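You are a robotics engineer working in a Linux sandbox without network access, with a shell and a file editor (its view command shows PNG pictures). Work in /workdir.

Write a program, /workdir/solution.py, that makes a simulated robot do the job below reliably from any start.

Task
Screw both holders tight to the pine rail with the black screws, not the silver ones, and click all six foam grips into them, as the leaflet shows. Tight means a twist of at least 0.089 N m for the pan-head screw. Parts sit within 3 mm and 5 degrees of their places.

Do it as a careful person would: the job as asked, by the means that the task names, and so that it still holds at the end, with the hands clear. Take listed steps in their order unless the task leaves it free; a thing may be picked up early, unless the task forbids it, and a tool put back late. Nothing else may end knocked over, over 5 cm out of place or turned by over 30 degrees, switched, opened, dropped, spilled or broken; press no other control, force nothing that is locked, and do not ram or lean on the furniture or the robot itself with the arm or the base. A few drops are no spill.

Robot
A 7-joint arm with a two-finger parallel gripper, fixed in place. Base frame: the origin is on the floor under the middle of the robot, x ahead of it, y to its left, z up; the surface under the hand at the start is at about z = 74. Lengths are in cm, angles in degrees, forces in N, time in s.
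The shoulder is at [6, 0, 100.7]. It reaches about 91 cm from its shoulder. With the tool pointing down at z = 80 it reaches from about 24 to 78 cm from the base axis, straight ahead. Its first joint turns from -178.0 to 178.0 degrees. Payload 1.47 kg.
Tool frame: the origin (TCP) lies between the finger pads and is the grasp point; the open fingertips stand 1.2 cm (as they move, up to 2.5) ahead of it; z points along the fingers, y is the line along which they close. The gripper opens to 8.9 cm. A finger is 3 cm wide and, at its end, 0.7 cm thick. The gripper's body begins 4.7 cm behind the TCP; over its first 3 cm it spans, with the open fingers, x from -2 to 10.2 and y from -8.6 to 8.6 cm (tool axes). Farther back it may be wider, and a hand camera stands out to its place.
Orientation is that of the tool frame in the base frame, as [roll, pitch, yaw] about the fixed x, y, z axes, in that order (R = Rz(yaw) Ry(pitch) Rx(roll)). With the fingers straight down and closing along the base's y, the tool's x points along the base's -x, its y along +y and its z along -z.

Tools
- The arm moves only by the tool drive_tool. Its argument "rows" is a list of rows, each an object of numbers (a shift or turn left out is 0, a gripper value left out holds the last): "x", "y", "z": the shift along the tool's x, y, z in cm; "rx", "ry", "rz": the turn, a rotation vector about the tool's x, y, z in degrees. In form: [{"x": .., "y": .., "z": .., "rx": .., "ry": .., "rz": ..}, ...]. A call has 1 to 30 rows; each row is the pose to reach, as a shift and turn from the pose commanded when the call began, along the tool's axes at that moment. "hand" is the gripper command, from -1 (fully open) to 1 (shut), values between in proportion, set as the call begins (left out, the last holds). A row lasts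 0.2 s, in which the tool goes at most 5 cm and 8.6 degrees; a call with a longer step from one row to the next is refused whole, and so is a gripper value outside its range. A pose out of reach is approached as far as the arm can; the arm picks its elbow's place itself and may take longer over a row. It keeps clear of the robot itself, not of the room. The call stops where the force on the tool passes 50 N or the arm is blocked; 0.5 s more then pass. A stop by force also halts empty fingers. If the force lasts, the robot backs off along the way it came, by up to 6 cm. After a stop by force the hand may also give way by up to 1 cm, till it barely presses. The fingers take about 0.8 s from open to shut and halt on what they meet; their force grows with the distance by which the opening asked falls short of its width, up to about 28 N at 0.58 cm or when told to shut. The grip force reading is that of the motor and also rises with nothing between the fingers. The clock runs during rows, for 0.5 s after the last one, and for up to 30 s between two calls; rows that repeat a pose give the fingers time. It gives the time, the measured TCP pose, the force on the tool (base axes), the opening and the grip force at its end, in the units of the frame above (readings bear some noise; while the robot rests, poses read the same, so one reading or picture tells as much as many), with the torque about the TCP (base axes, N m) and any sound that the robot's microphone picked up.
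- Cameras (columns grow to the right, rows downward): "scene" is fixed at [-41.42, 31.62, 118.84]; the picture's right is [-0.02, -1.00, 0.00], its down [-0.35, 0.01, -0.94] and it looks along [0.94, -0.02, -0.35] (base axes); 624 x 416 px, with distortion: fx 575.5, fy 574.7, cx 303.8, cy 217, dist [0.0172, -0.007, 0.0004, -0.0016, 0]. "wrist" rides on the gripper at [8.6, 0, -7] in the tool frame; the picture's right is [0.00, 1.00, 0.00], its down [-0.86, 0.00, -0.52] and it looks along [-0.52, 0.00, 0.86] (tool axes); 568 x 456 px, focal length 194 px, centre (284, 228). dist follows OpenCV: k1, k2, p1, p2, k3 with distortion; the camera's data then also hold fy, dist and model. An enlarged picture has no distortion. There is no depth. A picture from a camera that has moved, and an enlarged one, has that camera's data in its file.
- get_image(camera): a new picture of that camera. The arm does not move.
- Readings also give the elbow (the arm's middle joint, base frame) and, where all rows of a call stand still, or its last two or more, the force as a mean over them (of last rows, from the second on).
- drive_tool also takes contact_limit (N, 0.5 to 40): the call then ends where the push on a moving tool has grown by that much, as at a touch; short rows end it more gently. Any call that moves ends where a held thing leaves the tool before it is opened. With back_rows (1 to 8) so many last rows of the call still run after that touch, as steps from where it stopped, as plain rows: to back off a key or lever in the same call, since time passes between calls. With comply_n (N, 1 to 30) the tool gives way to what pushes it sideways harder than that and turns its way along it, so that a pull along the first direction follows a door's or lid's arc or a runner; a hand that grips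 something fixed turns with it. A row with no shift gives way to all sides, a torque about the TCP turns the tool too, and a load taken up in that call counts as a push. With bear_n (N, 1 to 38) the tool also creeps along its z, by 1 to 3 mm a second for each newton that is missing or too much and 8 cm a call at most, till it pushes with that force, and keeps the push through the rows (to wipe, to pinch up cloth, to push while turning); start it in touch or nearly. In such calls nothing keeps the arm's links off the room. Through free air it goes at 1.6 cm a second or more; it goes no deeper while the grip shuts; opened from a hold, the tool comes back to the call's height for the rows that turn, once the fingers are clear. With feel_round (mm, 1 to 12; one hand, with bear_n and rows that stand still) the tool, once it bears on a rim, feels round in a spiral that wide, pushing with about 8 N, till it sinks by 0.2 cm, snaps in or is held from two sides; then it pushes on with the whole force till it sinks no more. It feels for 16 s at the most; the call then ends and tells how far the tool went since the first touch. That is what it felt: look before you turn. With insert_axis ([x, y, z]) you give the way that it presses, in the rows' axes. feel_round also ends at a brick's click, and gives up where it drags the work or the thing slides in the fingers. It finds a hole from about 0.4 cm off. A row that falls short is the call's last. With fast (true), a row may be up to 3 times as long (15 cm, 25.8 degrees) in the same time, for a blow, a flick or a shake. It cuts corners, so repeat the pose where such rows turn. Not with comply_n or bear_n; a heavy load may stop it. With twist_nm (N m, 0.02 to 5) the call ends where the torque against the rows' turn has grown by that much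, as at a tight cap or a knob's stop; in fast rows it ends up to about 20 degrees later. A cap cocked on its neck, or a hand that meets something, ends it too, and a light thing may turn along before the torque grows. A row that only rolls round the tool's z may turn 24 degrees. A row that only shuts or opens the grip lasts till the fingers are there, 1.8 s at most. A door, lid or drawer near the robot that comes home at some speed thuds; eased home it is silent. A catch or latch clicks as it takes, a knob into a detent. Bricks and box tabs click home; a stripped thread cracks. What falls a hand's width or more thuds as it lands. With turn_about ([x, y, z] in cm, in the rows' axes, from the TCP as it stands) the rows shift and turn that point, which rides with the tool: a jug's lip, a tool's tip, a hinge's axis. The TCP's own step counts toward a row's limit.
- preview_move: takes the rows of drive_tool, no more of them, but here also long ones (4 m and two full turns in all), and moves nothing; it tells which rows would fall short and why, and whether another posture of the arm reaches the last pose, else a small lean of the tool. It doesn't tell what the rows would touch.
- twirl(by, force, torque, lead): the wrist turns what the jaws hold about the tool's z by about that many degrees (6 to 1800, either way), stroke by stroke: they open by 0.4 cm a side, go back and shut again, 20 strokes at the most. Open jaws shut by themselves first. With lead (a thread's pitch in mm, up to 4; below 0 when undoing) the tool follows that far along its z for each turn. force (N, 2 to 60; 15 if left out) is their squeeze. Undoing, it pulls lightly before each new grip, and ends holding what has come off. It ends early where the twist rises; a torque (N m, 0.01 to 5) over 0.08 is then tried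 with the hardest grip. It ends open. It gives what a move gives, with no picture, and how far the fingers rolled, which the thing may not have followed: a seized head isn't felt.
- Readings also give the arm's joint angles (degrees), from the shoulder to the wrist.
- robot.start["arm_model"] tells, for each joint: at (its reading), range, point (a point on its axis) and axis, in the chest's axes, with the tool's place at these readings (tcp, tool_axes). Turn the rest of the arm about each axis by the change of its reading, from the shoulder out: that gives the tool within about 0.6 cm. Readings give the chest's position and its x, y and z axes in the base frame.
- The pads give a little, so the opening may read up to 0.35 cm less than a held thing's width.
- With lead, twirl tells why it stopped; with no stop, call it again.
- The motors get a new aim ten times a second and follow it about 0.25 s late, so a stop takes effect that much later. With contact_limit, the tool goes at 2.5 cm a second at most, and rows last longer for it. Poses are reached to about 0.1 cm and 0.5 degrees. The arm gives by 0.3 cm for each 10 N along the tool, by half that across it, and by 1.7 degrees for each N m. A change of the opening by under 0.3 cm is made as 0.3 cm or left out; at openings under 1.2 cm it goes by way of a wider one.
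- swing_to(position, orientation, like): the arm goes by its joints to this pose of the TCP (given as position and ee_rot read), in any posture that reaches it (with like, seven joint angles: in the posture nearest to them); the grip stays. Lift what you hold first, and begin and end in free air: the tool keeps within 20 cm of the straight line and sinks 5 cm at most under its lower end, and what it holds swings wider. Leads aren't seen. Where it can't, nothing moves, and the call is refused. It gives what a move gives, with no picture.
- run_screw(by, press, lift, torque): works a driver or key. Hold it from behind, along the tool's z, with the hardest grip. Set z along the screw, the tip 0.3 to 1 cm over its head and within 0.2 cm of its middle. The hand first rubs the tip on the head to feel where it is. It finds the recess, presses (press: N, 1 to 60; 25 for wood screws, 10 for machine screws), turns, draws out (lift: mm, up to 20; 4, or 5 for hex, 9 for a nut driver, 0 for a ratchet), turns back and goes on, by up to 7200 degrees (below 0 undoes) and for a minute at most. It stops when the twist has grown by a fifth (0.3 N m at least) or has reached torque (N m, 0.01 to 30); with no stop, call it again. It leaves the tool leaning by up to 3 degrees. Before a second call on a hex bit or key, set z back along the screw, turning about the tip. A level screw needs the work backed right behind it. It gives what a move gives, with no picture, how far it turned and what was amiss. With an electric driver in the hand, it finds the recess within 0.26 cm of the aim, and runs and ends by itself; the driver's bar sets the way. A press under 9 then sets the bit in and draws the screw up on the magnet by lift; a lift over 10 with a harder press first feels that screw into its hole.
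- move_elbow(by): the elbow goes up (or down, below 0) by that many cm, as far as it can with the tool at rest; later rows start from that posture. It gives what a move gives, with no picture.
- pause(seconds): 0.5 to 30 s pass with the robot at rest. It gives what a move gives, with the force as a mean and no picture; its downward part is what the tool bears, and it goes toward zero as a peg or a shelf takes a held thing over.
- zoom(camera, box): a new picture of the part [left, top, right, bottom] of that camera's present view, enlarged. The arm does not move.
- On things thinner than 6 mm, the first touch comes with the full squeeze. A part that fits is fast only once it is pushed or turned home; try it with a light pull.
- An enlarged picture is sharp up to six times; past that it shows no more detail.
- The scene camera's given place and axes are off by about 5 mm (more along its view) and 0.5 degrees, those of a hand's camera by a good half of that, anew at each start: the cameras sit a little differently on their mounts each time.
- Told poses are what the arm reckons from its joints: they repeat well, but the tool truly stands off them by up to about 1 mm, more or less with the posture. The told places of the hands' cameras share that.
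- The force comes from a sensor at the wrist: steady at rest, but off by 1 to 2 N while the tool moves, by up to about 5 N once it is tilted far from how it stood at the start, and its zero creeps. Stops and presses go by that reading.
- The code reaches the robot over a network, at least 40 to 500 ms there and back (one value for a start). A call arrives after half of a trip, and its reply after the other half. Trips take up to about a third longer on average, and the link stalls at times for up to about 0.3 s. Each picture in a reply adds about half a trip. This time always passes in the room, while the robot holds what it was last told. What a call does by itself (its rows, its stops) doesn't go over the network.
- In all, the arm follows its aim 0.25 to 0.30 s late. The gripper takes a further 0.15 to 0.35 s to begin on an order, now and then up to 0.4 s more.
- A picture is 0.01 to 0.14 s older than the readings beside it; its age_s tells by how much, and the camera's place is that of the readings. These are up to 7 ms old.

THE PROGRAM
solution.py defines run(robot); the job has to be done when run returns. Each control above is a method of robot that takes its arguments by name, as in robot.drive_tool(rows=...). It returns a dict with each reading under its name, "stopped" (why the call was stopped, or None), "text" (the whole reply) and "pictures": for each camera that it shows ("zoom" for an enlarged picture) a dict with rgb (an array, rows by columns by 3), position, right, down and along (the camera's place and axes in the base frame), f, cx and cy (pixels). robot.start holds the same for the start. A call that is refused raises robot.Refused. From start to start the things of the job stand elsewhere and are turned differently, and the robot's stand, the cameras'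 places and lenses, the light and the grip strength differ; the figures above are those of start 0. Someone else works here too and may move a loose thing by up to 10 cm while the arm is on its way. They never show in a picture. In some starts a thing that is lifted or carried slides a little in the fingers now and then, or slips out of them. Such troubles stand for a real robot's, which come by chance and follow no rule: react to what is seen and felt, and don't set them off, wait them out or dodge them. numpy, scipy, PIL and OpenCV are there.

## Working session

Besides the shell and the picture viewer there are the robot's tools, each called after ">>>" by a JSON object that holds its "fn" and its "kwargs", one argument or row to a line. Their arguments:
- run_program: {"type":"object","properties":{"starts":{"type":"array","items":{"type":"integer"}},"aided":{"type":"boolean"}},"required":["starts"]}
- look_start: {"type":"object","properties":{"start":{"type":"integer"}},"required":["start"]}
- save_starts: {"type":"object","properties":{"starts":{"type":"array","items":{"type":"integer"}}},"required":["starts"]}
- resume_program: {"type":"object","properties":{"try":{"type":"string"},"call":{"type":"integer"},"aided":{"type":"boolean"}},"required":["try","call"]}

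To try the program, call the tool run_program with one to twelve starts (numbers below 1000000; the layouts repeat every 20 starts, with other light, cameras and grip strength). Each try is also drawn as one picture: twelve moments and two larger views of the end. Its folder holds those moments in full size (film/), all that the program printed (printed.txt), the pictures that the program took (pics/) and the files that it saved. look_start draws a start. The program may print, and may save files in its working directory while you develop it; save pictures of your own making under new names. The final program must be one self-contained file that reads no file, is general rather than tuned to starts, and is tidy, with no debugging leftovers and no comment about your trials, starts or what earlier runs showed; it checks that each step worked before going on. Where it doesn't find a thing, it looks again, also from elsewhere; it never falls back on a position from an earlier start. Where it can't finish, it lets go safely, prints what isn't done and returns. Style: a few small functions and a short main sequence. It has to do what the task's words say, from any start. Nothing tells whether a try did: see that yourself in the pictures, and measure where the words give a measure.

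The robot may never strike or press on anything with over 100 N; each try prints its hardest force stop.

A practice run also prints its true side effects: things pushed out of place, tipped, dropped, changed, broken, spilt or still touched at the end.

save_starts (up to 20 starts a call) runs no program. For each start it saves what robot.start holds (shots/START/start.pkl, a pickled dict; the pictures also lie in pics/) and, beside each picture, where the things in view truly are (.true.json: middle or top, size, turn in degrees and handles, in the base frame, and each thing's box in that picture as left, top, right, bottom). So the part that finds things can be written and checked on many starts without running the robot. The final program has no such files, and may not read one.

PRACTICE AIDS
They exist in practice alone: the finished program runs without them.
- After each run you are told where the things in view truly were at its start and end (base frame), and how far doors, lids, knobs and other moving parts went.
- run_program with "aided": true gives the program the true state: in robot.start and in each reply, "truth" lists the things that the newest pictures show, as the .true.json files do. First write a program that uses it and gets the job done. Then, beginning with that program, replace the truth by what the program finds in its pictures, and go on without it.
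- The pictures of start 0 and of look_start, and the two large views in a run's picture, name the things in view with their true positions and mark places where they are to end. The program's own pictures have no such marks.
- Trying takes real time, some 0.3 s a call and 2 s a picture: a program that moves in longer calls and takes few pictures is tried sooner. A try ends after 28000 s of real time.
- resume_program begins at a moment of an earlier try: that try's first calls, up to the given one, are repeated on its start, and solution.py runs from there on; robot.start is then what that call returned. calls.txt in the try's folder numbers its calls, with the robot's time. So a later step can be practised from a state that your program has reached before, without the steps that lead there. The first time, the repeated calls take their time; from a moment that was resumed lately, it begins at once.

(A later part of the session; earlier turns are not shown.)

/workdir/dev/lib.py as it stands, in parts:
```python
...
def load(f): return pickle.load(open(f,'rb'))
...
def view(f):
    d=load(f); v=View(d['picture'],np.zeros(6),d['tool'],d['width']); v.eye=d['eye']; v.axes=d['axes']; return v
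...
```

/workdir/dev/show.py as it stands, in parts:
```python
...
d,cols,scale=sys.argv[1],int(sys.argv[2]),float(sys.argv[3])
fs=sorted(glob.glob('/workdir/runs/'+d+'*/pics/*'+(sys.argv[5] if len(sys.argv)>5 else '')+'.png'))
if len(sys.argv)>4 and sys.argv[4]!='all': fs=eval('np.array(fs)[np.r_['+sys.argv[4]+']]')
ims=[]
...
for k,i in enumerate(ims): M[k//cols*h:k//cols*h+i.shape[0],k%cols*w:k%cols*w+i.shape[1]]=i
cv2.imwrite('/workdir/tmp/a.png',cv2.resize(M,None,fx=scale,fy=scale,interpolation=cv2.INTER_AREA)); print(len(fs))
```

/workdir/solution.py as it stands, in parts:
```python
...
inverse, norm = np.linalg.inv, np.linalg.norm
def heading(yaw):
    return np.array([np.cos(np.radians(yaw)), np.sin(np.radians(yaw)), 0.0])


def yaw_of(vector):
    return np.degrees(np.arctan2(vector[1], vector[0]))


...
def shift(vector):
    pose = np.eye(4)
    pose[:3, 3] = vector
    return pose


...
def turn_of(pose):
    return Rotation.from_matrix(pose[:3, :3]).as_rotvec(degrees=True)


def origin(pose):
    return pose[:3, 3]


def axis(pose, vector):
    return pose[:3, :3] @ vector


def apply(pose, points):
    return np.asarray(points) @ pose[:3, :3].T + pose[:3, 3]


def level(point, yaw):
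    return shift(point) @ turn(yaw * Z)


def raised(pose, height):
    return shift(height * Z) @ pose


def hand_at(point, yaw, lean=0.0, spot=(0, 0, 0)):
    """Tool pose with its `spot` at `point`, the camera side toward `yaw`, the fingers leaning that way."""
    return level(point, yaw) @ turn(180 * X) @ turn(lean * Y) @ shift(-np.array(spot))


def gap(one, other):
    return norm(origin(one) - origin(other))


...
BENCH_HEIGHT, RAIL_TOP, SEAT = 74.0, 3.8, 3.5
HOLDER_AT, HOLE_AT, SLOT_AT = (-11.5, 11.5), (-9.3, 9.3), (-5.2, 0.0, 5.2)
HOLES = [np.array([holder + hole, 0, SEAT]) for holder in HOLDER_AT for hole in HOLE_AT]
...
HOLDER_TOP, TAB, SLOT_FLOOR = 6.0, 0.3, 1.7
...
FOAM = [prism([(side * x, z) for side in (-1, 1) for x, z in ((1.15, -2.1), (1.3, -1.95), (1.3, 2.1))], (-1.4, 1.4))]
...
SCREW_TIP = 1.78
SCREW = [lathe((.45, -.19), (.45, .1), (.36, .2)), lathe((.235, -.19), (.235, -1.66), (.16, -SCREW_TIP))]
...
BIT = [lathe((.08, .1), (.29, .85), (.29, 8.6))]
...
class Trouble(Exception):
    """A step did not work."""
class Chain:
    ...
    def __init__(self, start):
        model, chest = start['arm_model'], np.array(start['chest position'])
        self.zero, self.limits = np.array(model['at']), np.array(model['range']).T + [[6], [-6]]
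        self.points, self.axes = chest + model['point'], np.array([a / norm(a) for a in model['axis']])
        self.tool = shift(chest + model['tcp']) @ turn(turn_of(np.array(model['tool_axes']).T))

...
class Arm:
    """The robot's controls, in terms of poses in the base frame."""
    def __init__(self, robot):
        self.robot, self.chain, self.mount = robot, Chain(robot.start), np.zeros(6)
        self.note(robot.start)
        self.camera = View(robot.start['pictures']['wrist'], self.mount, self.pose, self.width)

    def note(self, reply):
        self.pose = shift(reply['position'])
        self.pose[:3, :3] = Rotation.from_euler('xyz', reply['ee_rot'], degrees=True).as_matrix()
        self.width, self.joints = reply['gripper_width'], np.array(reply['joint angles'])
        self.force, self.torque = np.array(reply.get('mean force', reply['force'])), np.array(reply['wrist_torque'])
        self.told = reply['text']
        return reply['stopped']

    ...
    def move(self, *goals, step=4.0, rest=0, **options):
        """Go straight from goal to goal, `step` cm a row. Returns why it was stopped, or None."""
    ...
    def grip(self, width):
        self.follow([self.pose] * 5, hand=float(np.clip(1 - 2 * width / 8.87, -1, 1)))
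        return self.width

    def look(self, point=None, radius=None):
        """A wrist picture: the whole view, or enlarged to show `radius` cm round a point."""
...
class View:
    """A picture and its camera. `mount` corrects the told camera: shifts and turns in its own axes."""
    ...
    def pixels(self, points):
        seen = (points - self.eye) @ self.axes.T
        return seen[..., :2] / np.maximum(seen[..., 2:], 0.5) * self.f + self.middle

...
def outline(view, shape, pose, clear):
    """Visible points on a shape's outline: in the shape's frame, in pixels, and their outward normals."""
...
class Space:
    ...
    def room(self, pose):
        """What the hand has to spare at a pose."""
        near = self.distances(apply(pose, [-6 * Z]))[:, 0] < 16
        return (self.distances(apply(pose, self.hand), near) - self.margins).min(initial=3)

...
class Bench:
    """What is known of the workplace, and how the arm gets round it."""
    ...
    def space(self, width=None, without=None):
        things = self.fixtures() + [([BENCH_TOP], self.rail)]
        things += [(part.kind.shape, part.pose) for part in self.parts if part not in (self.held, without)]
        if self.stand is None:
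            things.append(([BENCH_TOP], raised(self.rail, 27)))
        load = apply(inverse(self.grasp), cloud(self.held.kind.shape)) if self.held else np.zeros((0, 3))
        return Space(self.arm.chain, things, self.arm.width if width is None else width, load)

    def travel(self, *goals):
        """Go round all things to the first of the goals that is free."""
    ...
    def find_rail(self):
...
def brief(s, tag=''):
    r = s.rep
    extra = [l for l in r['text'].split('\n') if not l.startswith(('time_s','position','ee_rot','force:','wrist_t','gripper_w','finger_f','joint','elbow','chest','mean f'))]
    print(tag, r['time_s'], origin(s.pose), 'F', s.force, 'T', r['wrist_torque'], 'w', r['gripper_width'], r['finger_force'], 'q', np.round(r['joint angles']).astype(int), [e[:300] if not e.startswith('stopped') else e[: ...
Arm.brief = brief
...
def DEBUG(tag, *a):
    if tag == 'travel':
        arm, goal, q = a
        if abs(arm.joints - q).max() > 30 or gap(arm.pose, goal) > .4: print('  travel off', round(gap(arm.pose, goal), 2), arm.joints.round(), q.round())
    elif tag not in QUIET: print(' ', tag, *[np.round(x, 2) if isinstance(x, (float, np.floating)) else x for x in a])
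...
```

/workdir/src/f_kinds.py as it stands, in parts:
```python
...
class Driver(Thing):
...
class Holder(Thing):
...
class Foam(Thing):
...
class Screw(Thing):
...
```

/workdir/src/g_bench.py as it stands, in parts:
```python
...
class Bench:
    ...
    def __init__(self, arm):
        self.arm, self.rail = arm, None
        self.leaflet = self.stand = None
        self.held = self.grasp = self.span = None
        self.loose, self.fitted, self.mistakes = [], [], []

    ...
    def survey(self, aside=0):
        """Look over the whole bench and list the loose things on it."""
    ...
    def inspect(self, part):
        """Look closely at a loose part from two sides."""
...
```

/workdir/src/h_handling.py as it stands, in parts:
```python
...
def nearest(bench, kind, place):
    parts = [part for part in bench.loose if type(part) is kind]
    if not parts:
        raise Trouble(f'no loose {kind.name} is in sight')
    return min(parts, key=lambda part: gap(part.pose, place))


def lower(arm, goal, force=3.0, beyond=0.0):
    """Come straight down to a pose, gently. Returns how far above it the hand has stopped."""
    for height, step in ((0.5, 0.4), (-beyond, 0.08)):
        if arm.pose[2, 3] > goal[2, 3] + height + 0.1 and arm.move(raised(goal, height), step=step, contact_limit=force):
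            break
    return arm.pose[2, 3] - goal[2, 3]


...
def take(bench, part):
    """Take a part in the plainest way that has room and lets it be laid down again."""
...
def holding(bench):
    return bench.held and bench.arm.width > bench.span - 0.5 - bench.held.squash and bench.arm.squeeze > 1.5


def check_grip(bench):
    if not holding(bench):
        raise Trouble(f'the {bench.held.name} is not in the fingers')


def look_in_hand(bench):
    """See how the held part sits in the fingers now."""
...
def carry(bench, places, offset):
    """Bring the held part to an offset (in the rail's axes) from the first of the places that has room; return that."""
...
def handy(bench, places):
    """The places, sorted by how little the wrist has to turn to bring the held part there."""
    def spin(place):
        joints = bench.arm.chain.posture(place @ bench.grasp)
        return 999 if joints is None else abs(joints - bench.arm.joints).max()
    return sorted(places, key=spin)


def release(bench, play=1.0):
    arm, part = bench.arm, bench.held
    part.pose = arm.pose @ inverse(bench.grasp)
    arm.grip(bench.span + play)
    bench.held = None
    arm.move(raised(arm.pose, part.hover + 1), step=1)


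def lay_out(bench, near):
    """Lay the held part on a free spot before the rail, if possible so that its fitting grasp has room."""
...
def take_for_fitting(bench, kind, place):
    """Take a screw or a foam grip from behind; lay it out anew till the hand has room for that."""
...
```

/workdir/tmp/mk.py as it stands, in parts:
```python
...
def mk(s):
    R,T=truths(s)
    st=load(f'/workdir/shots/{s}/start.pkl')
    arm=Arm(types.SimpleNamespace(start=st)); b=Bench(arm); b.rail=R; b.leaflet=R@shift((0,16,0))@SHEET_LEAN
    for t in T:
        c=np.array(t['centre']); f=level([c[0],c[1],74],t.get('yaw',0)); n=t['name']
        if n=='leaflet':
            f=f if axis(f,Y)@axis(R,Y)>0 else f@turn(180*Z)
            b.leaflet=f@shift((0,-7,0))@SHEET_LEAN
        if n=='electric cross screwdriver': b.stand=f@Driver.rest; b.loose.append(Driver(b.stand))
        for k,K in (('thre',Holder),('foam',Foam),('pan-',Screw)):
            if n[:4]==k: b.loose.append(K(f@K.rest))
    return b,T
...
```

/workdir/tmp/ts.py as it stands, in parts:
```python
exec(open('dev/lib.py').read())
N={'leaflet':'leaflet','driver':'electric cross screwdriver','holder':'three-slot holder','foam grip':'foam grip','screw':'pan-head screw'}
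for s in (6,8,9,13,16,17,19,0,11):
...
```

```bash
cd /workdir && cat > src/i_job.py <<'E'
# ---------------------------------------------------------------- the job


def count_as_fitted(bench, part, place):
    part.pose = place
    bench.loose.remove(part)
    bench.fitted.append(part)


def look_over(bench):
    for aside in (0, 4, -4):
        bench.survey(aside)
        if len(bench.loose + bench.fitted) == Driver.count + Holder.count + Foam.count + Screw.count:
            return


def clear_jig(bench):
    """Fetch the screws that lie too close to the rail to be reached once the holders are on."""
    for part in bench.loose:
        if isinstance(part, Screw) and (abs(origin(inverse(bench.rail) @ part.pose)) < (24, 9, 9)).all():
            bench.inspect(part)
            take(bench, part)
            lay_out(bench, part.pose)


def seat_holder(bench, place):
    arm, holder = bench.arm, nearest(bench, Holder, place)
    bench.inspect(holder)
    take(bench, holder)
    place = carry(bench, handy(bench, [place @ half for half in SQUARE[:2]]), 1.2 * Z)
    look_in_hand(bench)
    for miss in ((0, 0), (.1, 0), (-.1, 0), (0, .1), (0, -.1), (.2, 0), (-.2, 0)):
        aim = place @ shift((*miss, 0)) @ bench.grasp
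        arm.move(raised(aim, 0.7), step=0.5, rest=1)
        above = lower(arm, aim, 3, 0.15)
        DEBUG('seat', miss, above)
        if above < 0.1:
            release(bench)
            return count_as_fitted(bench, holder, place)
    raise Trouble('the holder does not sink into its recess')


def start_screw(bench, hole):
    arm, place = bench.arm, raised(hole, SCREW_TIP)
    take_for_fitting(bench, Screw, hole)
    screw = bench.held
    wall = min(bench.fitted[:2], key=lambda holder: gap(holder.pose, hole))
    facing = yaw_of(origin(wall.pose) - origin(hole)) - yaw_of(axis(bench.grasp, Z))
    places = [level(origin(place), facing + twist) for twist in (0, -12, 12, -24, 24, -36, 36)]
    place = carry(bench, places, (0, -3.1, 1.3))
    look_in_hand(bench)
    arm.move(raised(place @ bench.grasp, 1.3), raised(place @ bench.grasp, 0.8), step=1, rest=1)
    above = lower(arm, place @ bench.grasp, 2, 0.3)
    DEBUG('start', above)
    if above > 0.15:
        raise Trouble('the screw does not find its hole')
    release(bench)
    count_as_fitted(bench, screw, place)


def drive_screw(bench, screw):
    arm = bench.arm
    if not bench.held:
        driver = nearest(bench, Driver, bench.stand)
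        bench.inspect(driver)
        bench.stand = driver.pose
        take(bench, driver)
    wall = min(bench.fitted[:2], key=lambda holder: gap(holder.pose, screw.pose))
    side = np.sign(origin(inverse(bench.rail) @ screw.pose)[0] - origin(inverse(bench.rail) @ wall.pose)[0])
    facing = yaw_of(axis(bench.rail, Y)) - yaw_of(axis(bench.grasp, Z))
    places = [level(origin(screw.pose), facing + side * twist) for twist in (20, 10, 30, 0, 40)]
    place = carry(bench, places, (0, -3.1, 1.3))
    DEBUG('tip', bench, place)
    arm.move(raised(place @ bench.grasp, 1.3), raised(place @ bench.grasp, 0.7), step=1, rest=1)
    DEBUG('tip', bench, place)
    above = lower(arm, place @ bench.grasp, 2, 0.4)
    DEBUG('touch', above)
    for _ in range(12):
        arm.move(raised(arm.pose, -0.3), step=0.1, rest=8)
        DEBUG('press', origin(inverse(place) @ arm.pose @ inverse(bench.grasp)), arm.force, arm.torque, 'click' in arm.told)
        if 'heard: click' in arm.told:
            break
    arm.move(raised(arm.pose, 3), step=0.7)


def put_driver_back(bench):
    place = carry(bench, [bench.stand], 8 * Z)
    above = lower(bench.arm, place @ bench.grasp, 4, 0.1)
    DEBUG('back', above)
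    release(bench, 2)


def fit_foam(bench, place):
    arm = bench.arm
    take_for_fitting(bench, Foam, place)
    foam = bench.held
    entry = carry(bench, handy(bench, [raised(place, 3.2) @ half for half in SQUARE[:2]]), 1.8 * Z)
    look_in_hand(bench)
    arm.move(raised(entry @ bench.grasp, 1.5), rest=1)
    f0 = arm.force
    for k in range(8):
        arm.move(raised(entry @ bench.grasp, 1.4 - .2 * k), step=.1, rest=2)
        DEBUG('enter', origin(inverse(entry) @ arm.pose @ inverse(bench.grasp)), arm.force - f0, 'click' in arm.told)
    release(bench)
    DEBUG('foam', bench, place)
    count_as_fitted(bench, foam, place)
    arm.grip(0)
    press = bench.travel(*(place @ hand_at(6.1 * Z, yaw, 0, 2.5 * Z) for yaw in (90, -90)))
    f0 = arm.force
    for k in range(22):
        arm.move(raised(press, -.6 - .2 * k), step=.1, rest=2)
        DEBUG('push', origin(inverse(place) @ arm.pose) - 4.6 * Z, arm.force - f0, 'click' in arm.told)
        if (arm.force - f0)[2] > 30:
            break
    arm.move(press)
    DEBUG('foam', bench, place)


def run(robot):
    bench = Bench(Arm(robot))
    bench.find_rail()
    look_over(bench)
    clear_jig(bench)
    for x in HOLDER_AT:
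        seat_holder(bench, bench.rail @ shift((x, 0, SEAT)))
    DEBUG('stage', bench)
    for hole in HOLES:
        start_screw(bench, bench.rail @ shift(hole))
    DEBUG('stage', bench)
    for screw in bench.fitted[2:]:
        drive_screw(bench, screw)
    put_driver_back(bench)
    DEBUG('stage', bench)
    for x, slot in itertools.product(HOLDER_AT, SLOT_AT):
        fit_foam(bench, bench.rail @ shift((x + slot, 0, SEAT + SLOT_FLOOR + 2.1)))
        break
E
cat > dev/dbg.py <<'E'


import pickle, time, os
np.set_printoptions(precision=2, suppress=True, linewidth=170)
class Spy:
    def __init__(s, robot): s.r, s.start, s.Refused, s.calls, s.truth, s.t = robot, robot.start, robot.Refused, 0, robot.start.get('truth', []), 0
    def __getattr__(s, name):
        def call(**k):
            s.calls += 1
            rep = getattr(s.r, name)(**k)
            if rep.get('pictures'): s.truth = rep.get('truth', [])
            s.t = rep.get('time_s', s.t)
            for l in rep.get('text', '').split('\n'):
                if l.startswith('heard') and 'heard' not in QUIET: print('   ', s.calls, l)
            if rep.get('stopped') and not (k.get('contact_limit') and 'push' in rep['stopped'] + 'push' and 'left' not in rep['stopped']): print('   ', s.calls, 'STOPPED', rep['stopped'][:150])
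            return rep
        return call
_init, _note = Arm.__init__, Arm.note
def _i(s, robot): _init(s, robot if isinstance(robot, Spy) else Spy(robot))
def _n(s, reply):
    s.rep = reply
    return _note(s, reply)
Arm.__init__, Arm.note = _i, _n
def brief(s, tag=''):
    r = s.rep
    print(tag, r['time_s'], origin(s.pose), 'F', s.force, 'T', r['wrist_torque'], 'w', r['gripper_width'], r['finger_force'], 'q', np.round(r['joint angles']).astype(int))
Arm.brief = brief
def keep(name, view):
    pickle.dump(dict(picture=view.picture, tool=view.tool, width=view.width, eye=view.eye, axes=view.axes), open(name + '.pkl', 'wb'))
    return view
def truth(a, name=None):
    t = a.robot.get_image(camera='wrist').get('truth', [])
    return [x for x in t if name is None or name in x['name']]
def scene_zoom(a, point, k=6):
    v = View(a.robot.get_image(camera='scene')['pictures']['scene'], np.zeros(6), a.pose, a.width)
    size = np.array([624, 416]); h = size / k / 2
    m = np.clip(v.pixels(np.array(point)), h, size - h)
    a.robot.zoom(camera='scene', box=np.r_[m - h, m + h].round().astype(int).tolist())
def overlay(name, view, *items):
    im = np.ascontiguousarray((255 * (view.rgb / 255.) ** .6).astype(np.uint8))
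    for k, (shape, pose) in enumerate(items):
        for p in np.round(outline(view, shape, pose, np.ones(im.shape[:2], np.uint8))[1]).astype(int):
            cv2.circle(im, tuple(p.tolist()), 1, [(255, 0, 0), (0, 255, 0), (0, 128, 255)][k % 3], -1)
    cv2.imwrite(name + '.jpg', im[..., ::-1])
TRUE = dict(Holder=('three-s', 3), Foam=('foam', 0), Screw=('pan-head', -.79), Driver=('electric cross screwdriver', 15.3), Leaflet=('leaflet', 0))
def true_error(bench, part, pose):
    name, z = TRUE[type(part).__name__]
    c = apply(pose, z * Z)
    ts = [t for t in bench.arm.robot.truth if t['name'].startswith(name) and 'yaw' in t]
    if not ts: return ''
    t = min(ts, key=lambda t: norm(t['centre'] - c))
    return f"err {axis(inverse(bench.rail), c - t['centre'])} tilt {t['tilt']}"
def state(bench):
    d = {k: v for k, v in vars(bench).items() if k not in ('arm', 'loose', 'fitted', 'mistakes', 'held')}
    st = {k: bench.arm.robot.start[k] for k in ('arm_model', 'chest position')}
    return dict(d=d, st=st, mount=bench.arm.mount, held=bench.loose.index(bench.held) if bench.held in bench.loose else None,
                **{k: [(type(p).__name__, vars(p)) for p in getattr(bench, k)] for k in ('loose', 'fitted', 'mistakes')})
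def restore(robot, file):
    s = pickle.load(open(file, 'rb'))
    st = dict(robot.drive_tool(rows=[{}])); st.update(s['st']); st['pictures'] = robot.get_image(camera='wrist')['pictures']
    robot.start = st
    b = Bench(Arm(robot)); b.arm.mount = s['mount']; vars(b).update(s['d'])
    for k in ('loose', 'fitted', 'mistakes'):
        for n, v in s[k]:
            p = globals()[n](v['pose']); vars(p).update(v); getattr(b, k).append(p)
    b.held = None if s['held'] is None else b.loose[s['held']]
    return b
def DEBUG(tag, *a):
    if tag == 'travel':
        arm, goal, q = a
        if abs(arm.joints - q).max() > 50 or gap(arm.pose, goal) > .4: print('  travel off', arm.robot.calls, round(gap(arm.pose, goal), 2), arm.joints.round(), q.round())
    elif tag == 'survey':
        b, found, views = a
        print('survey', b.arm.robot.calls, *[k.name[:6] + ' ' + ' '.join('%d,%d' % tuple(origin(inverse(b.rail) @ p.pose)[:2].round()) for p in v) + ';' for k, v in found.items()])
    elif tag == 'fit':
        b, part, pose, share, views = a
        n = b.arm.robot.calls
        for k, v in enumerate(views):
            overlay(f'fit{n:04d}_{k}', v, (part.shape, part.pose), (part.shape, pose))
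            if KEEP: keep(f'fit{n:04d}_{k}', v)
        if KEEP: pickle.dump((type(part).__name__, part.pose, pose, state(b)), open(f'pose{n:04d}.pkl', 'wb'))
        d = inverse(part.pose) @ pose
        if 'fit' not in QUIET or share < .5: print('  fit', n, part.name[:6], len(views) if b.held is not part else 'H', round(share, 2), origin(d), turn_of(d).round(), true_error(b, part, pose))
    elif tag == 'stage':
        b = a[0]
        print('STAGE', *a[1:], 'call', b.arm.robot.calls, 'time', b.arm.robot.t, 'cpu', round(time.process_time()))
        pickle.dump(state(b), open(f'stage{b.arm.robot.calls}.pkl', 'wb'))
    elif tag == 'tip':
        b, place = a
        p = b.arm.pose @ inverse(b.grasp)
        overlay(f'tip{b.arm.robot.calls:04d}', keep(f'tip{b.arm.robot.calls:04d}', b.arm.look(origin(p) + Z, 3)), (BIT, p), (SCREW, place))
    elif tag == 'foam':
        b, place = a
        overlay(f'foam{b.arm.robot.calls:04d}', b.arm.look(origin(place) + 2 * Z, 4), (FOAM, place))
        print('  foam', true_error(b, Foam(place), place))
    elif tag not in QUIET: print(' ', tag, *[np.round(x, 2) if isinstance(x, (float, np.floating)) else x for x in a])
QUIET = ['hole']
KEEP = True
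SCORES = []
E
cat > dev/ov.py <<'E'
import sys,glob,cv2,numpy as np
# ov.py RUN cols scale pattern [index expr]
d,cols,scale,pat=sys.argv[1],int(sys.argv[2]),float(sys.argv[3]),sys.argv[4]
fs=sorted(f for p in pat.split(',') for f in glob.glob('/workdir/runs/'+d+'*/**/'+p+'*.jpg',recursive=True))
n=len(fs)
if len(sys.argv)>5: fs=eval('np.array(fs)[np.r_['+sys.argv[5]+']]')
ims=[]
for f in fs:
    i=cv2.imread(f); cv2.putText(i,f.split('/')[3].split('start')[-1]+' '+f.split('/')[-1][:-4],(3,28),0,1,(255,255,0),2); ims.append(i)
w=max(i.shape[1] for i in ims); h=max(i.shape[0] for i in ims)
M=np.zeros((h*((len(ims)+cols-1)//cols),w*cols,3),np.uint8)
for k,i in enumerate(ims): M[k//cols*h:k//cols*h+i.shape[0],k%cols*w:k%cols*w+i.shape[1]]=i
cv2.imwrite('/workdir/tmp/a.png',cv2.resize(M,None,fx=scale,fy=scale,interpolation=cv2.INTER_AREA)); print(n,len(fs))
E
cat src/*.py dev/dbg.py > solution.py
```

```text
(no output)
```

>>> {"fn": "run_program", "kwargs": {
  "starts": [1],
  "aided": true
}}

```text
start 1: the program crashed; ended at 483 s after 308 calls; force stops 0; side effects: none; picture: runs/020_start1/film.png
truly, at the start (base frame, cm): three-slot holder middle [26.2, 31.8, 77.0], turned -53.0 degrees; three-slot holder middle [39.4, 31.9, 77.0], turned 129.0 degrees; foam grip middle [11.0, 62.4, 75.3], turned 130.0 degrees; foam grip middle [31.0, 66.1, 75.3], turned 146.0 degrees; foam grip middle [51.7, 49.0, 75.3], turned 110.0 degrees; foam grip middle [37.4, 60.7, 75.3], turned -138.0 degrees; foam grip middle [25.5, 71.4, 75.3], turned -171.0 degrees; foam grip middle [23.8, 61.9, 75.3], turned 165.0 degrees; pan-head screw middle [54.4, 7.6, 74.4], turned -102.0 degrees; boxed screw middle [14.3, 46.5, 74.7], turned 85.0 degrees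; boxed screw middle [11.4, 49.1, 74.7], turned -102.0 degrees; boxed screw middle [16.2, 48.4, 74.7], turned -147.0 degrees; screw carton middle [13.6, 48.6, 74.8], turned -41.0 degrees; boxed screw middle [13.1, 50.8, 74.7], turned -88.0 degrees
truly, at the end (base frame, cm): three-slot holder middle [60.7, 27.0, 80.5], turned -45.0 degrees; three-slot holder middle [44.4, 43.3, 80.5], turned 135.0 degrees; foam grip middle [11.0, 62.4, 75.3], turned 130.0 degrees; foam grip middle [31.0, 66.1, 75.3], turned 146.0 degrees; foam grip middle [51.7, 49.0, 75.3], turned 110.0 degrees; foam grip middle [37.4, 60.7, 75.3], turned -138.0 degrees; foam grip middle [25.5, 71.4, 75.3], turned -171.0 degrees; foam grip middle [23.8, 61.9, 75.3], turned 165.0 degrees; pan-head screw middle [54.1, 33.6, 78.5], turned 96.0 degrees; pan-head screw middle [37.8, 49.8, 78.5], turned 118.0 degrees; pan-head screw middle [60.5, 9.7, 74.3], turned 150.0 degrees; screw block middle [65.6, 0.8, 75.1], turned -45.0 degrees; rack top rail middle [52.5, 35.1, 75.9], turned -45.0 degrees; tool block middle [82.7, 22.6, 77.5], turned -12.0 degrees; way bar (green end pushed in: it drives in; red: o middle [82.6, 22.1, 84.8], slid to 0.5 (shut -0.5, open 0.5); electric cross screwdriver middle [82.7, 22.5, 89.9], turned -12.0 degrees
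truly, parts that move: way bar (green end pushed in: it drives in; red: o slides from -5 (shut) to 5 (open) mm: 5 at the start, 5 to 5 on the way, 5 at the end; electric cross screwdriver shaft turns from 0 (shut) to 360 (open) degrees: 0 at the start, 0 to 0 on the way, 0 at the end
3 screw 1 0.91 [-0.   -0.    0.02] [-0. -0. -0.] err [ 0.01 -0.02  0.11] tilt 81
  lowered -0.13
  fit 175 screw 2 0.77 [ 0.03 -0.01 -0.04] [-1. -1. -0.] err [ 0.02 -0.04  0.1 ] tilt 81
  fit 179 screw 1 0.85 [-0.    0.    0.05] [-1.  0. -0.] err [ 0.06 -0.04  0.11] tilt 81
  lowered -0.02
  fit 188 screw H 0.95 [-0.06  0.03  0.08] [-0. -0.  0.] err [-0.09  0.03  0.12] tilt 1
  start 0.14
  fit 200 screw 2 0.69 [-0.22 -0.05 -1.27] [-171.    4.   29.] err [ 0.01 -0.01  0.07] tilt 81
  take screw -1.6 0.9 2.5 [ 0. -0. -1.]
  fit 205 screw 1 0.96 [-0.   -0.01  0.05] [-0. -0.  0.] err [-0.04 -0.    0.08] tilt 81
  lowered -0.08
  fit 224 screw 2 0.68 [ 0.04 -0.03 -0.06] [1. 1. 0.] err [ 0.05 -0.04  0.06] tilt 81
  fit 228 screw 1 0.85 [-0.   -0.04  0.01] [ 0. -0.  0.] err [ 0.04 -0.    0.06] tilt 81
  lowered 0.04
  fit 237 screw H 0.7 [0.   0.02 0.05] [1. 1. 0.] err [ 0.12 -0.01  0.21] tilt 1
  start 0.09
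  fit 251 screw 2 0.75 [-0.23 -0.19 -1.28] [174.   1. -28.] err [ 0.01 -0.03 -0.01] tilt 81
  take screw -1.6 0.9 2.5 [ 0.  0. -1.]
  fit 255 screw 1 0.64 [-0.   -0.01 -0.06] [-0. -0.  0.] err [ 0.05 -0.08 -0.02] tilt 81
  lowered -0.1
  fit 274 screw 2 0.72 [0.01 0.1  0.08] [-2. -1. -0.] err [-0.01  0.    0.08] tilt 81
  fit 279 screw 1 0.83 [-0.   -0.02  0.01] [ 0.  0. -0.] err [-0.02  0.01  0.08] tilt 81
  lowered 0.02
  fit 288 screw H 0.5 [-0.02  0.01 -0.26] [ 0.  3. -0.] err [ 0.01  0.04 -0.18] tilt 2
  start -0.02
  fit 304 screw 2 0.64 [-0.22 -0.06 -1.22] [178.   0. -28.] err [-0.05 -0.02  0.09] tilt 81
  take screw -1.6 0.9 2.5 [ 0.  0. -1.]
  fit 308 screw 1 0.0 [ 0.  0. -0.] [ 0. -0. -0.] err [ 24.   -20.95  -4.11] tilt 0
Traceback (most recent call last):
  File "solution.py", line 1026, in run
    start_screw(bench, bench.rail @ shift(hole))
    ~~~~~~~~~~~^^^^^^^^^^^^^^^^^^^^^^^^^^^^^^^^^
  File "solution.py", line 943, in start_screw
    take_for_fitting(bench, Screw, hole)
    ~~~~~~~~~~~~~~~~^^^^^^^^^^^^^^^^^^^^
  File "solution.py", line 894, in take_for_fitting
    take(bench, part)
    ~~~~^^^^^^^^^^^^^
  File "solution.py", line 815, in take
    return pick(bench, part, grasp, width, opening)
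  File "solution.py", line 789, in pick
    raise Trouble(f'a {part.name} has been moved')
<run_path>.Trouble: a screw has been moved
```

```bash
cd /workdir && head -22 runs/020_start1/printed.txt; ls runs/020_start1 | head -8; python dev/ov.py 020 6 0.45 fit '0:4,-14:0'
```

```text
  calibrated 18 [-0.08  0.1   0.38  0.46 -0.08  0.32 -0.43  0.14  0.02 -0.01] 0.02
survey 90 leafle -1,14; screwd 30,12; holder -7,-11 -16,-21; foam g -45,7 -39,-1 -37,7 -49,-10 -10,9 -28,8; screw 19,-9 21,-19 14,-12 27,-21;
  fit 96 holder 2 0.81 [-0.15 -0.28  0.  ] [ 0. -0. -0.] err [ 0.02 -0.02  0.02] tilt 0
  take holder -1.6 3.4 5.0 [ 0.  0. -1.]
  fit 100 holder 1 0.96 [-0.03  0.04 -0.01] [-0. -0.  0.] err [-0.01  0.02  0.01] tilt 0
  lowered 0.08
  fit 109 holder H 0.93 [-0.02 -0.01 -0.  ] [-0.  0.  0.] err [ 0.11  0.02 -0.03] tilt 0
  seat (0, 0) 0.0
  fit 122 holder 2 0.66 [-0.16 -0.   -0.1 ] [ 0. -0. -0.] err [-0.01  0.05 -0.08] tilt 0
  take holder -1.6 3.4 5.0 [ 0.  0. -1.]
  fit 126 holder 1 0.84 [ 0.06 -0.02  0.01] [0. 0. 0.] err [ 0.04  0.03 -0.07] tilt 0
  lowered 0.04
  fit 135 holder H 0.84 [0.05 0.01 0.  ] [-0.  0. -0.] err [ 0.1  -0.02 -0.05] tilt 1
  seat (0, 0) 0.16
  seat (0.1, 0) -0.08
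STAGE call 143 time 200.2 cpu 6
  fit 149 screw 2 0.68 [-0.26 -0.21 -1.29] [171.   3. -29.] err [ 0.02 -0.03  0.1 ] tilt 81
  take screw -1.6 0.9 2.5 [-0. -0. -1.]
  fit 153 screw 1 0.91 [-0.   -0.    0.02] [-0. -0. -0.] err [ 0.01 -0.02  0.11] tilt 81
  lowered -0.13
  fit 175 screw 2 0.77 [ 0.03 -0.01 -0.04] [-1. -1. -0.] err [ 0.02 -0.04  0.1 ] tilt 81
  fit 179 screw 1 0.85 [-0.    0.    0.05] [-1.  0. -0.] err [ 0.06 -0.04  0.11] tilt 81
calls.txt
film
film.png
fit0096_0.jpg
fit0096_0.pkl
fit0096_1.jpg
fit0096_1.pkl
fit0100_0.jpg
32 18
```

View /workdir/tmp/a.png

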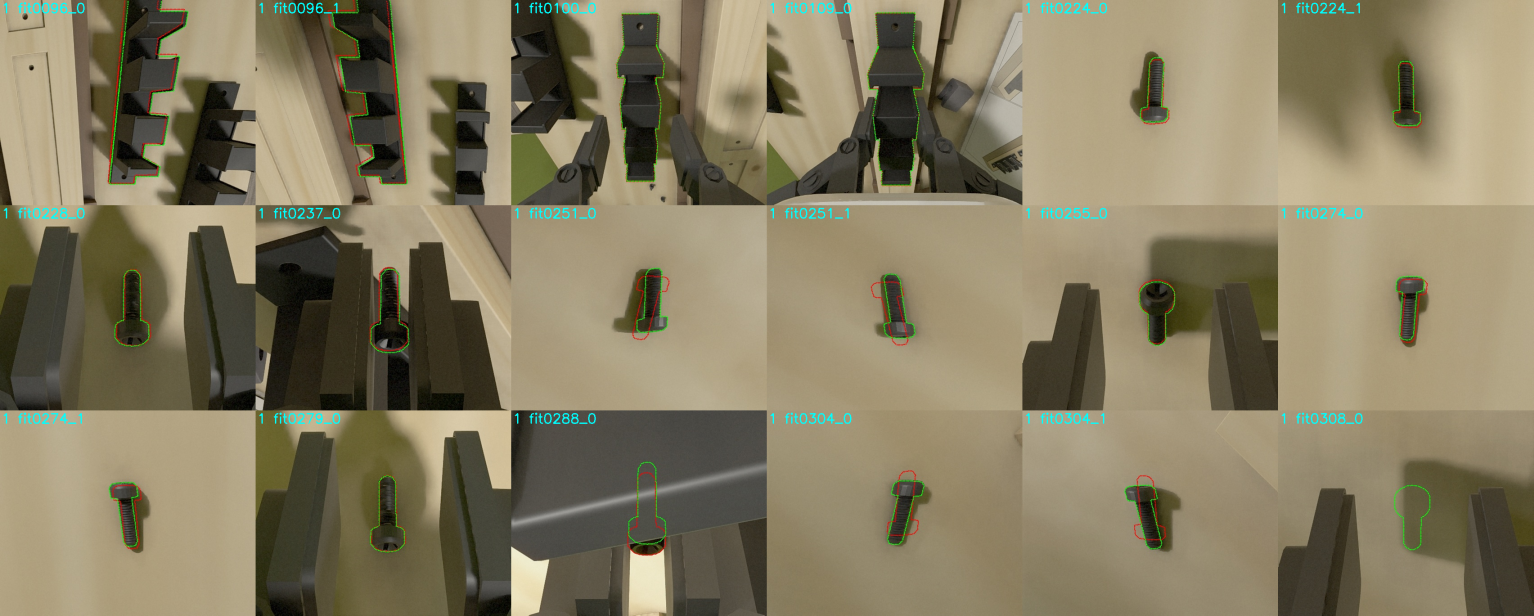

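```bash
cd /workdir && python - <<'E'
import re
s=open('src/i_job.py').read()
a=s.index('def start_screw'); b=s.index('def put_driver_back')
s=s[:a]+'''def facing_holder(bench, point, twists):
    """Upright poses at a holder's end, the fingers pointing at the holder or, by a twist, away from the robot."""
    x = apply(inverse(bench.rail), point)[0]
    side = np.sign(min(HOLDER_AT, key=lambda middle: abs(middle - x)) - x)
    away = yaw_of(axis(bench.rail, Y)) - yaw_of(axis(bench.grasp, Z))
    return [level(point, away - side * (90 - twist)) for twist in twists]


def feel_home(bench, place, force, depth):
    """Lower the held part into its place, trying close round it while it rests on the rim."""
    for miss in [0 * X] + [size * heading(yaw) for size in (0.1, 0.2) for yaw in (0, 180, 60, 240, 120, 300)]:
        aim = place @ shift(miss) @ bench.grasp
        check_grip(bench)
        bench.arm.move(raised(aim, depth + 0.3), step=0.5, rest=1)
        above = lower(bench.arm, aim, force, 0.2)
        DEBUG('home', miss, above)
        if above < 0.55 * depth:
            return
        bench.arm.move(raised(aim, depth + 0.3), step=0.5)
    raise Trouble(f'the {bench.held.name} does not sink into its place')


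def start_screw(bench, hole):
    take_for_fitting(bench, Screw, hole)
    screw = bench.held
    place = carry(bench, facing_holder(bench, origin(hole) + SCREW_TIP * Z, (0, 12, 24, 36, 48)), (0, -3.4, 1.3))
    look_in_hand(bench)
    bench.arm.move(raised(place @ bench.grasp, 1.3), step=1)
    feel_home(bench, place, 2, TAB)
    release(bench)
    count_as_fitted(bench, screw, place)


def drive_screw(bench, screw):
    arm = bench.arm
    if not bench.held:
        driver = nearest(bench, Driver, bench.stand)
        bench.inspect(driver)
        bench.stand = driver.pose
        take(bench, driver)
    place = carry(bench, facing_holder(bench, origin(screw.pose), (70, 80, 60, 90, 50)), (0, -3.1, 1.3))
    DEBUG('tip', bench, place)
    DEBUG('stage', bench)
    arm.move(raised(place @ bench.grasp, 1.3), raised(place @ bench.grasp, 0.7), step=1, rest=1)
    DEBUG('tip', bench, place)
    above = lower(arm, place @ bench.grasp, 2, 0.4)
    DEBUG('touch', above)
    for _ in range(12):
        arm.move(raised(arm.pose, -0.3), step=0.1, rest=8)
        DEBUG('press', origin(inverse(place) @ arm.pose @ inverse(bench.grasp)), arm.force, arm.torque, 'click' in arm.told)
        if 'heard: click' in arm.told:
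            break
    arm.move(raised(arm.pose, 3), step=0.7)


'''+s[b:]
a=s.index('    for miss in ((0, 0), (.1'); b=s.index('def facing_holder')
s=s[:a]+'''    feel_home(bench, place, 3, RAIL_TOP - SEAT)
    release(bench)
    count_as_fitted(bench, holder, place)


'''+s[b:]
a=s.index('def run(')
s=s[:a]+'''def recover(bench):
    """Empty the hand and find out where everything lies now."""
    if holding(bench):
        put_driver_back(bench) if isinstance(bench.held, Driver) else lay_out(bench, bench.arm.pose)
    bench.held = None
    look_over(bench)


def attempt(bench, step, *details):
    for tries in range(5):
        try:
            if tries:
                recover(bench)
            return step(bench, *details)
        except (Trouble, bench.arm.robot.Refused) as trouble:
            print(f'Trying again: {trouble}.')
    raise Trouble('too many tries')


def run(robot):
    bench = Bench(Arm(robot))
    bench.find_rail()
    look_over(bench)
    attempt(bench, clear_jig)
    for x in HOLDER_AT:
        attempt(bench, seat_holder, bench.rail @ shift((x, 0, SEAT)))
    DEBUG('stage', bench)
    for hole in HOLES:
        attempt(bench, start_screw, bench.rail @ shift(hole))
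    DEBUG('stage', bench)
    for screw in bench.fitted[2:]:
        drive_screw(bench, screw)
    put_driver_back(bench)
    DEBUG('stage', bench)
    for x, slot in itertools.product(HOLDER_AT, SLOT_AT):
        attempt(bench, fit_foam, bench.rail @ shift((x + slot, 0, SEAT + SLOT_FLOOR + 2.1)))
        break
'''
open('src/i_job.py','w').write(s)
E
sed -i "s/^QUIET = .*/QUIET = ['hole', 'take', 'lowered']/" dev/dbg.py; cat src/*.py dev/dbg.py > solution.py
```

```text
(no output)
```

>>> {"fn": "run_program", "kwargs": {
  "starts": [1],
  "aided": true
}}

```text
start 1: the program crashed; ended at 598 s after 375 calls; force stops 0; side effects: none; picture: runs/021_start1/film.png
truly, at the start (base frame, cm): three-slot holder middle [26.2, 31.8, 77.0], turned -53.0 degrees; three-slot holder middle [39.4, 31.9, 77.0], turned 129.0 degrees; foam grip middle [11.0, 62.4, 75.3], turned 130.0 degrees; foam grip middle [31.0, 66.1, 75.3], turned 146.0 degrees; foam grip middle [51.7, 49.0, 75.3], turned 110.0 degrees; foam grip middle [37.4, 60.7, 75.3], turned -138.0 degrees; foam grip middle [25.5, 71.4, 75.3], turned -171.0 degrees; foam grip middle [23.8, 61.9, 75.3], turned 165.0 degrees; pan-head screw middle [54.4, 7.6, 74.4], turned -102.0 degrees; boxed screw middle [14.3, 46.5, 74.7], turned 85.0 degrees; boxed screw middle [11.4, 49.1, 74.7], turned -102.0 degrees; boxed screw middle [16.2, 48.4, 74.7], turned -147.0 degrees; screw carton middle [13.6, 48.6, 74.8], turned -41.0 degrees; boxed screw middle [13.1, 50.8, 74.7], turned -88.0 degrees
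truly, at the end (base frame, cm): three-slot holder middle [60.7, 27.0, 80.5], turned -45.0 degrees; three-slot holder middle [44.5, 43.3, 80.5], turned 135.0 degrees; foam grip middle [11.0, 62.4, 75.3], turned 130.0 degrees; foam grip middle [31.0, 66.1, 75.3], turned 146.0 degrees; foam grip middle [51.7, 49.0, 75.3], turned 110.0 degrees; foam grip middle [37.4, 60.7, 75.3], turned -138.0 degrees; foam grip middle [25.5, 71.4, 75.3], turned -171.0 degrees; foam grip middle [23.8, 61.9, 75.3], turned 165.0 degrees; pan-head screw middle [54.1, 33.6, 78.5], turned -179.0 degrees; pan-head screw middle [37.8, 49.8, 78.5], turned 122.0 degrees; electric cross screwdriver shaft middle [37.7, 47.6, 78.3], turned to 0.0 degrees (shut 0.0, open 360.0); way bar (green end pushed in: it drives in; red: o middle [36.2, 42.5, 77.9], slid to 0.5 (shut -0.5, open 0.5); electric cross screwdriver middle [34.2, 37.8, 78.3], turned -20.0 degrees; boxed screw middle [16.2, 48.4, 74.7], turned -147.0 degrees; rack top rail middle [52.6, 35.1, 75.9], turned -45.0 degrees; boxed screw middle [14.3, 46.5, 74.7], turned 85.0 degrees
truly, parts that move: way bar (green end pushed in: it drives in; red: o slides from -5 (shut) to 5 (open) mm: 5 at the start, 5 to 5 on the way, 5 at the end; electric cross screwdriver shaft turns from 0 (shut) to 360 (open) degrees: 0 at the start, 0 to 0 on the way, 0 at the end
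.  0. -0.] err [ 0.02 -0.01  0.09] tilt 81
  fit 224 screw 2 0.69 [ 0.01  0.03 -0.  ] [ 0. -1.  0.] err [ 0.03 -0.    0.1 ] tilt 81
  fit 228 screw 1 0.88 [-0.   -0.04  0.04] [-0.  0.  0.] err [-0.01  0.04  0.1 ] tilt 81
  fit 237 screw H 0.7 [-0.01  0.04  0.07] [-1.  3.  0.] err [ 0.08 -0.06  0.17] tilt 2
  home [0. 0. 0.] 0.12
  fit 252 screw 2 0.66 [-0.28 -0.17 -1.28] [174.   2. -30.] err [-0.   -0.05  0.  ] tilt 81
  fit 256 screw 1 0.65 [-0.   -0.02  0.01] [-0.  0.  0.] err [ 0.01 -0.03  0.01] tilt 81
  fit 274 screw 2 0.71 [ 0.06 -0.14  0.02] [ 3. -1. -0.] err [ 0.01 -0.05  0.08] tilt 81
  fit 279 screw 1 0.9 [-0.   -0.    0.01] [-0.  0.  0.] err [ 0.   -0.05  0.09] tilt 81
  fit 289 screw H 0.74 [-0.02 -0.05  0.11] [-0.  4.  0.] err [ 0.02 -0.03  0.11] tilt 1
  home [0. 0. 0.] 0.68
  home [0.1 0.  0. ] 0.65
  home [-0.1  0.   0. ] 0.18
  fit 312 screw 2 0.76 [-0.24 -0.06 -1.32] [-178.    0.   29.] err [-0.03  0.    0.07] tilt 81
  fit 316 screw 1 0.69 [-0.    0.03 -0.04] [-0. -0. -0.] err [-0.02 -0.04  0.06] tilt 81
  fit 335 screw 2 0.68 [-0.03 -0.04  0.02] [ 1. -0. -1.] err [-0.05 -0.05  0.1 ] tilt 81
  travel off 339 0.17 [ 95.  61. -64. 130. -29.  20. 121.] [ 44.  31. -10. 124. -82.  56. 150.]
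  fit 340 screw 1 0.88 [-0.   -0.03  0.01] [-0.  0.  0.] err [-0.06 -0.02  0.11] tilt 81
  fit 349 screw H 1.0 [-0.14  0.02  0.04] [-1.  1. -0.] err [ 0.12 -0.02  0.16] tilt 2
  home [0. 0. 0.] 0.08
STAGE call 355 time 556.0 cpu 10
  fit 364 screwd 2 0.55 [-0.16  0.19 -0.07] [ 0. -0.  2.] err [ 0.04 -0.05 -0.07] tilt 0
  fit 369 screwd 1 0.81 [-0.1   0.36 -0.07] [-0.  0.  1.] err [ 0.34  0.18 -0.13] tilt 0
    375 STOPPED stopped in row 19: the held thing left the tool; the commanded pose is now the measured one
Traceback (most recent call last):
  File "solution.py", line 1054, in run
    drive_screw(bench, screw)
    ~~~~~~~~~~~^^^^^^^^^^^^^^
  File "solution.py", line 975, in drive_screw
    place = carry(bench, facing_holder(bench, origin(screw.pose), (70, 80, 60, 90, 50)), (0, -3.1, 1.3))
  File "solution.py", line 843, in carry
    goal = bench.travel(*goals)
  File "solution.py", line 659, in travel
    raise Trouble(stopped)
<run_path>.Trouble: stopped in row 19: the held thing left the tool; the commanded pose is now the measured one
```

```bash
cd /workdir && tail -12 runs/021_start1/calls.txt | cut -c1-250; python dev/ov.py 021 4 0.6 fit028,fit034,fit036; ls runs/021_start1/film
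```

```text
364 568.9 s zoom
365 571.4 s drive_tool
366 578.2 s drive_tool
367 579.3 s drive_tool
368 580.4 s drive_tool
369 580.6 s zoom
370 581.8 s drive_tool
371 585.7 s drive_tool
372 587.9 s drive_tool
373 590.1 s drive_tool
374 593.5 s drive_tool
375 598.2 s drive_tool
6 6
00_0s.png
01_26s.png
02_62s.png
03_85s.png
04_109s.png
05_139s.png
06_194s.png
07_248s.png
08_313s.png
09_389s.png
10_535s.png
11_598s.png
```

View /workdir/tmp/a.png

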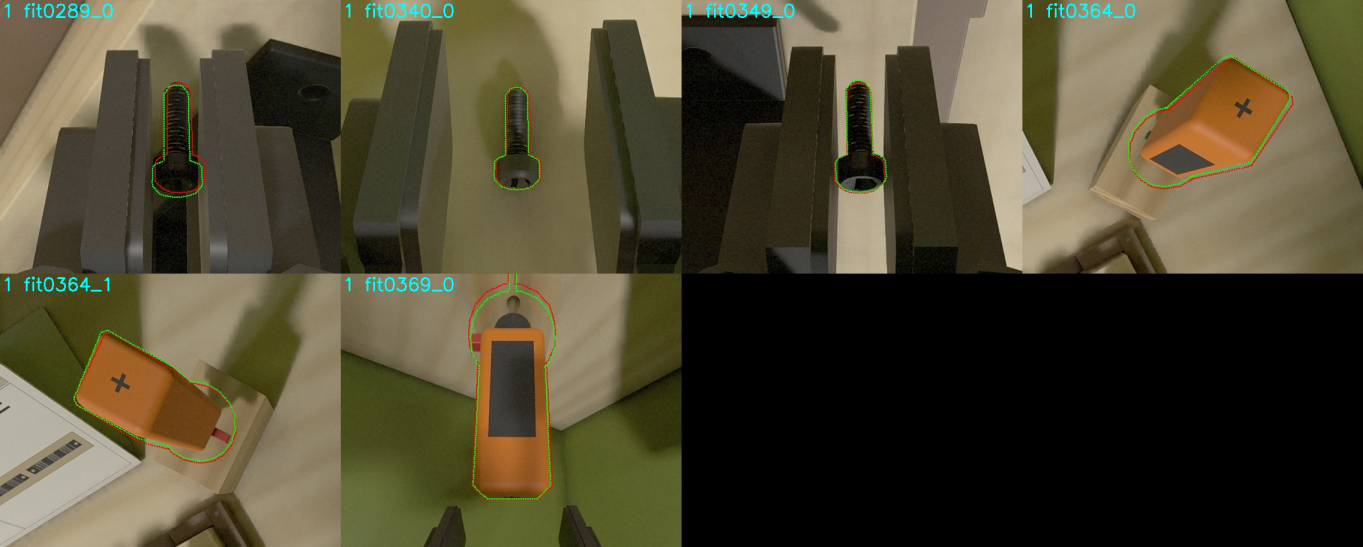

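View /workdir/runs/021_start1/film.png

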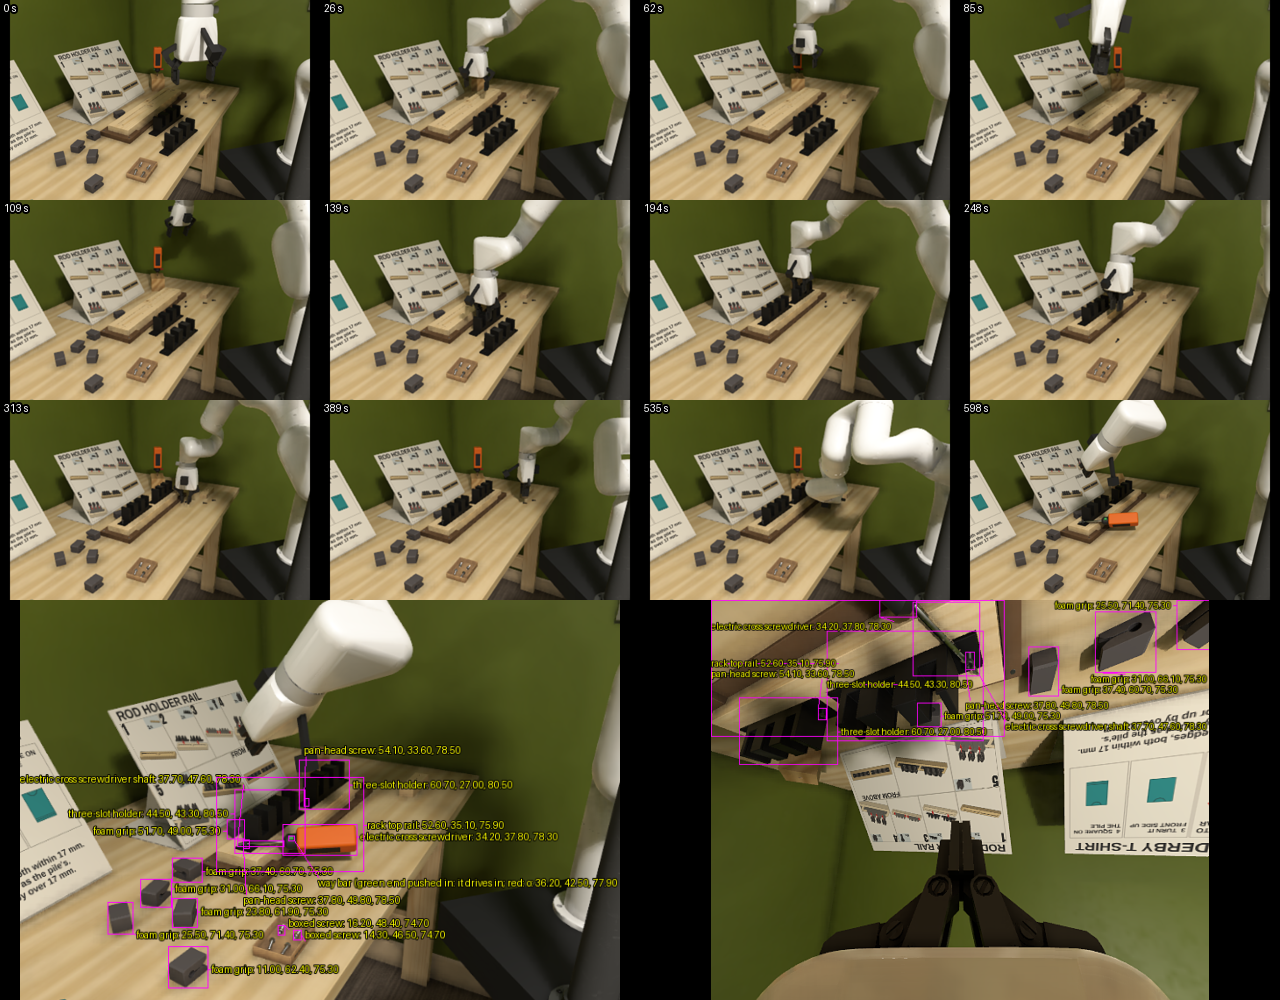

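```bash
cd /workdir && cat > tmp/e1.py <<'E'
def run(robot):
    b = restore(robot, '/workdir/runs/021_start1/stage355.pkl'); a = b.arm
    _f = a.follow
    def f(poses, **o):
        if b.held and len(poses) > 12 and not o:
            for p in poses[::2]: print(origin(inverse(b.rail) @ p @ inverse(b.grasp)).round(1), axis(p @ inverse(b.grasp), Z), round(b.space().room(p), 1))
        return _f(poses, **o)
    a.follow = f
    drive_screw(b, b.fitted[2])
E
cat src/*.py dev/dbg.py tmp/e1.py > solution.py
```

```text
(no output)
```

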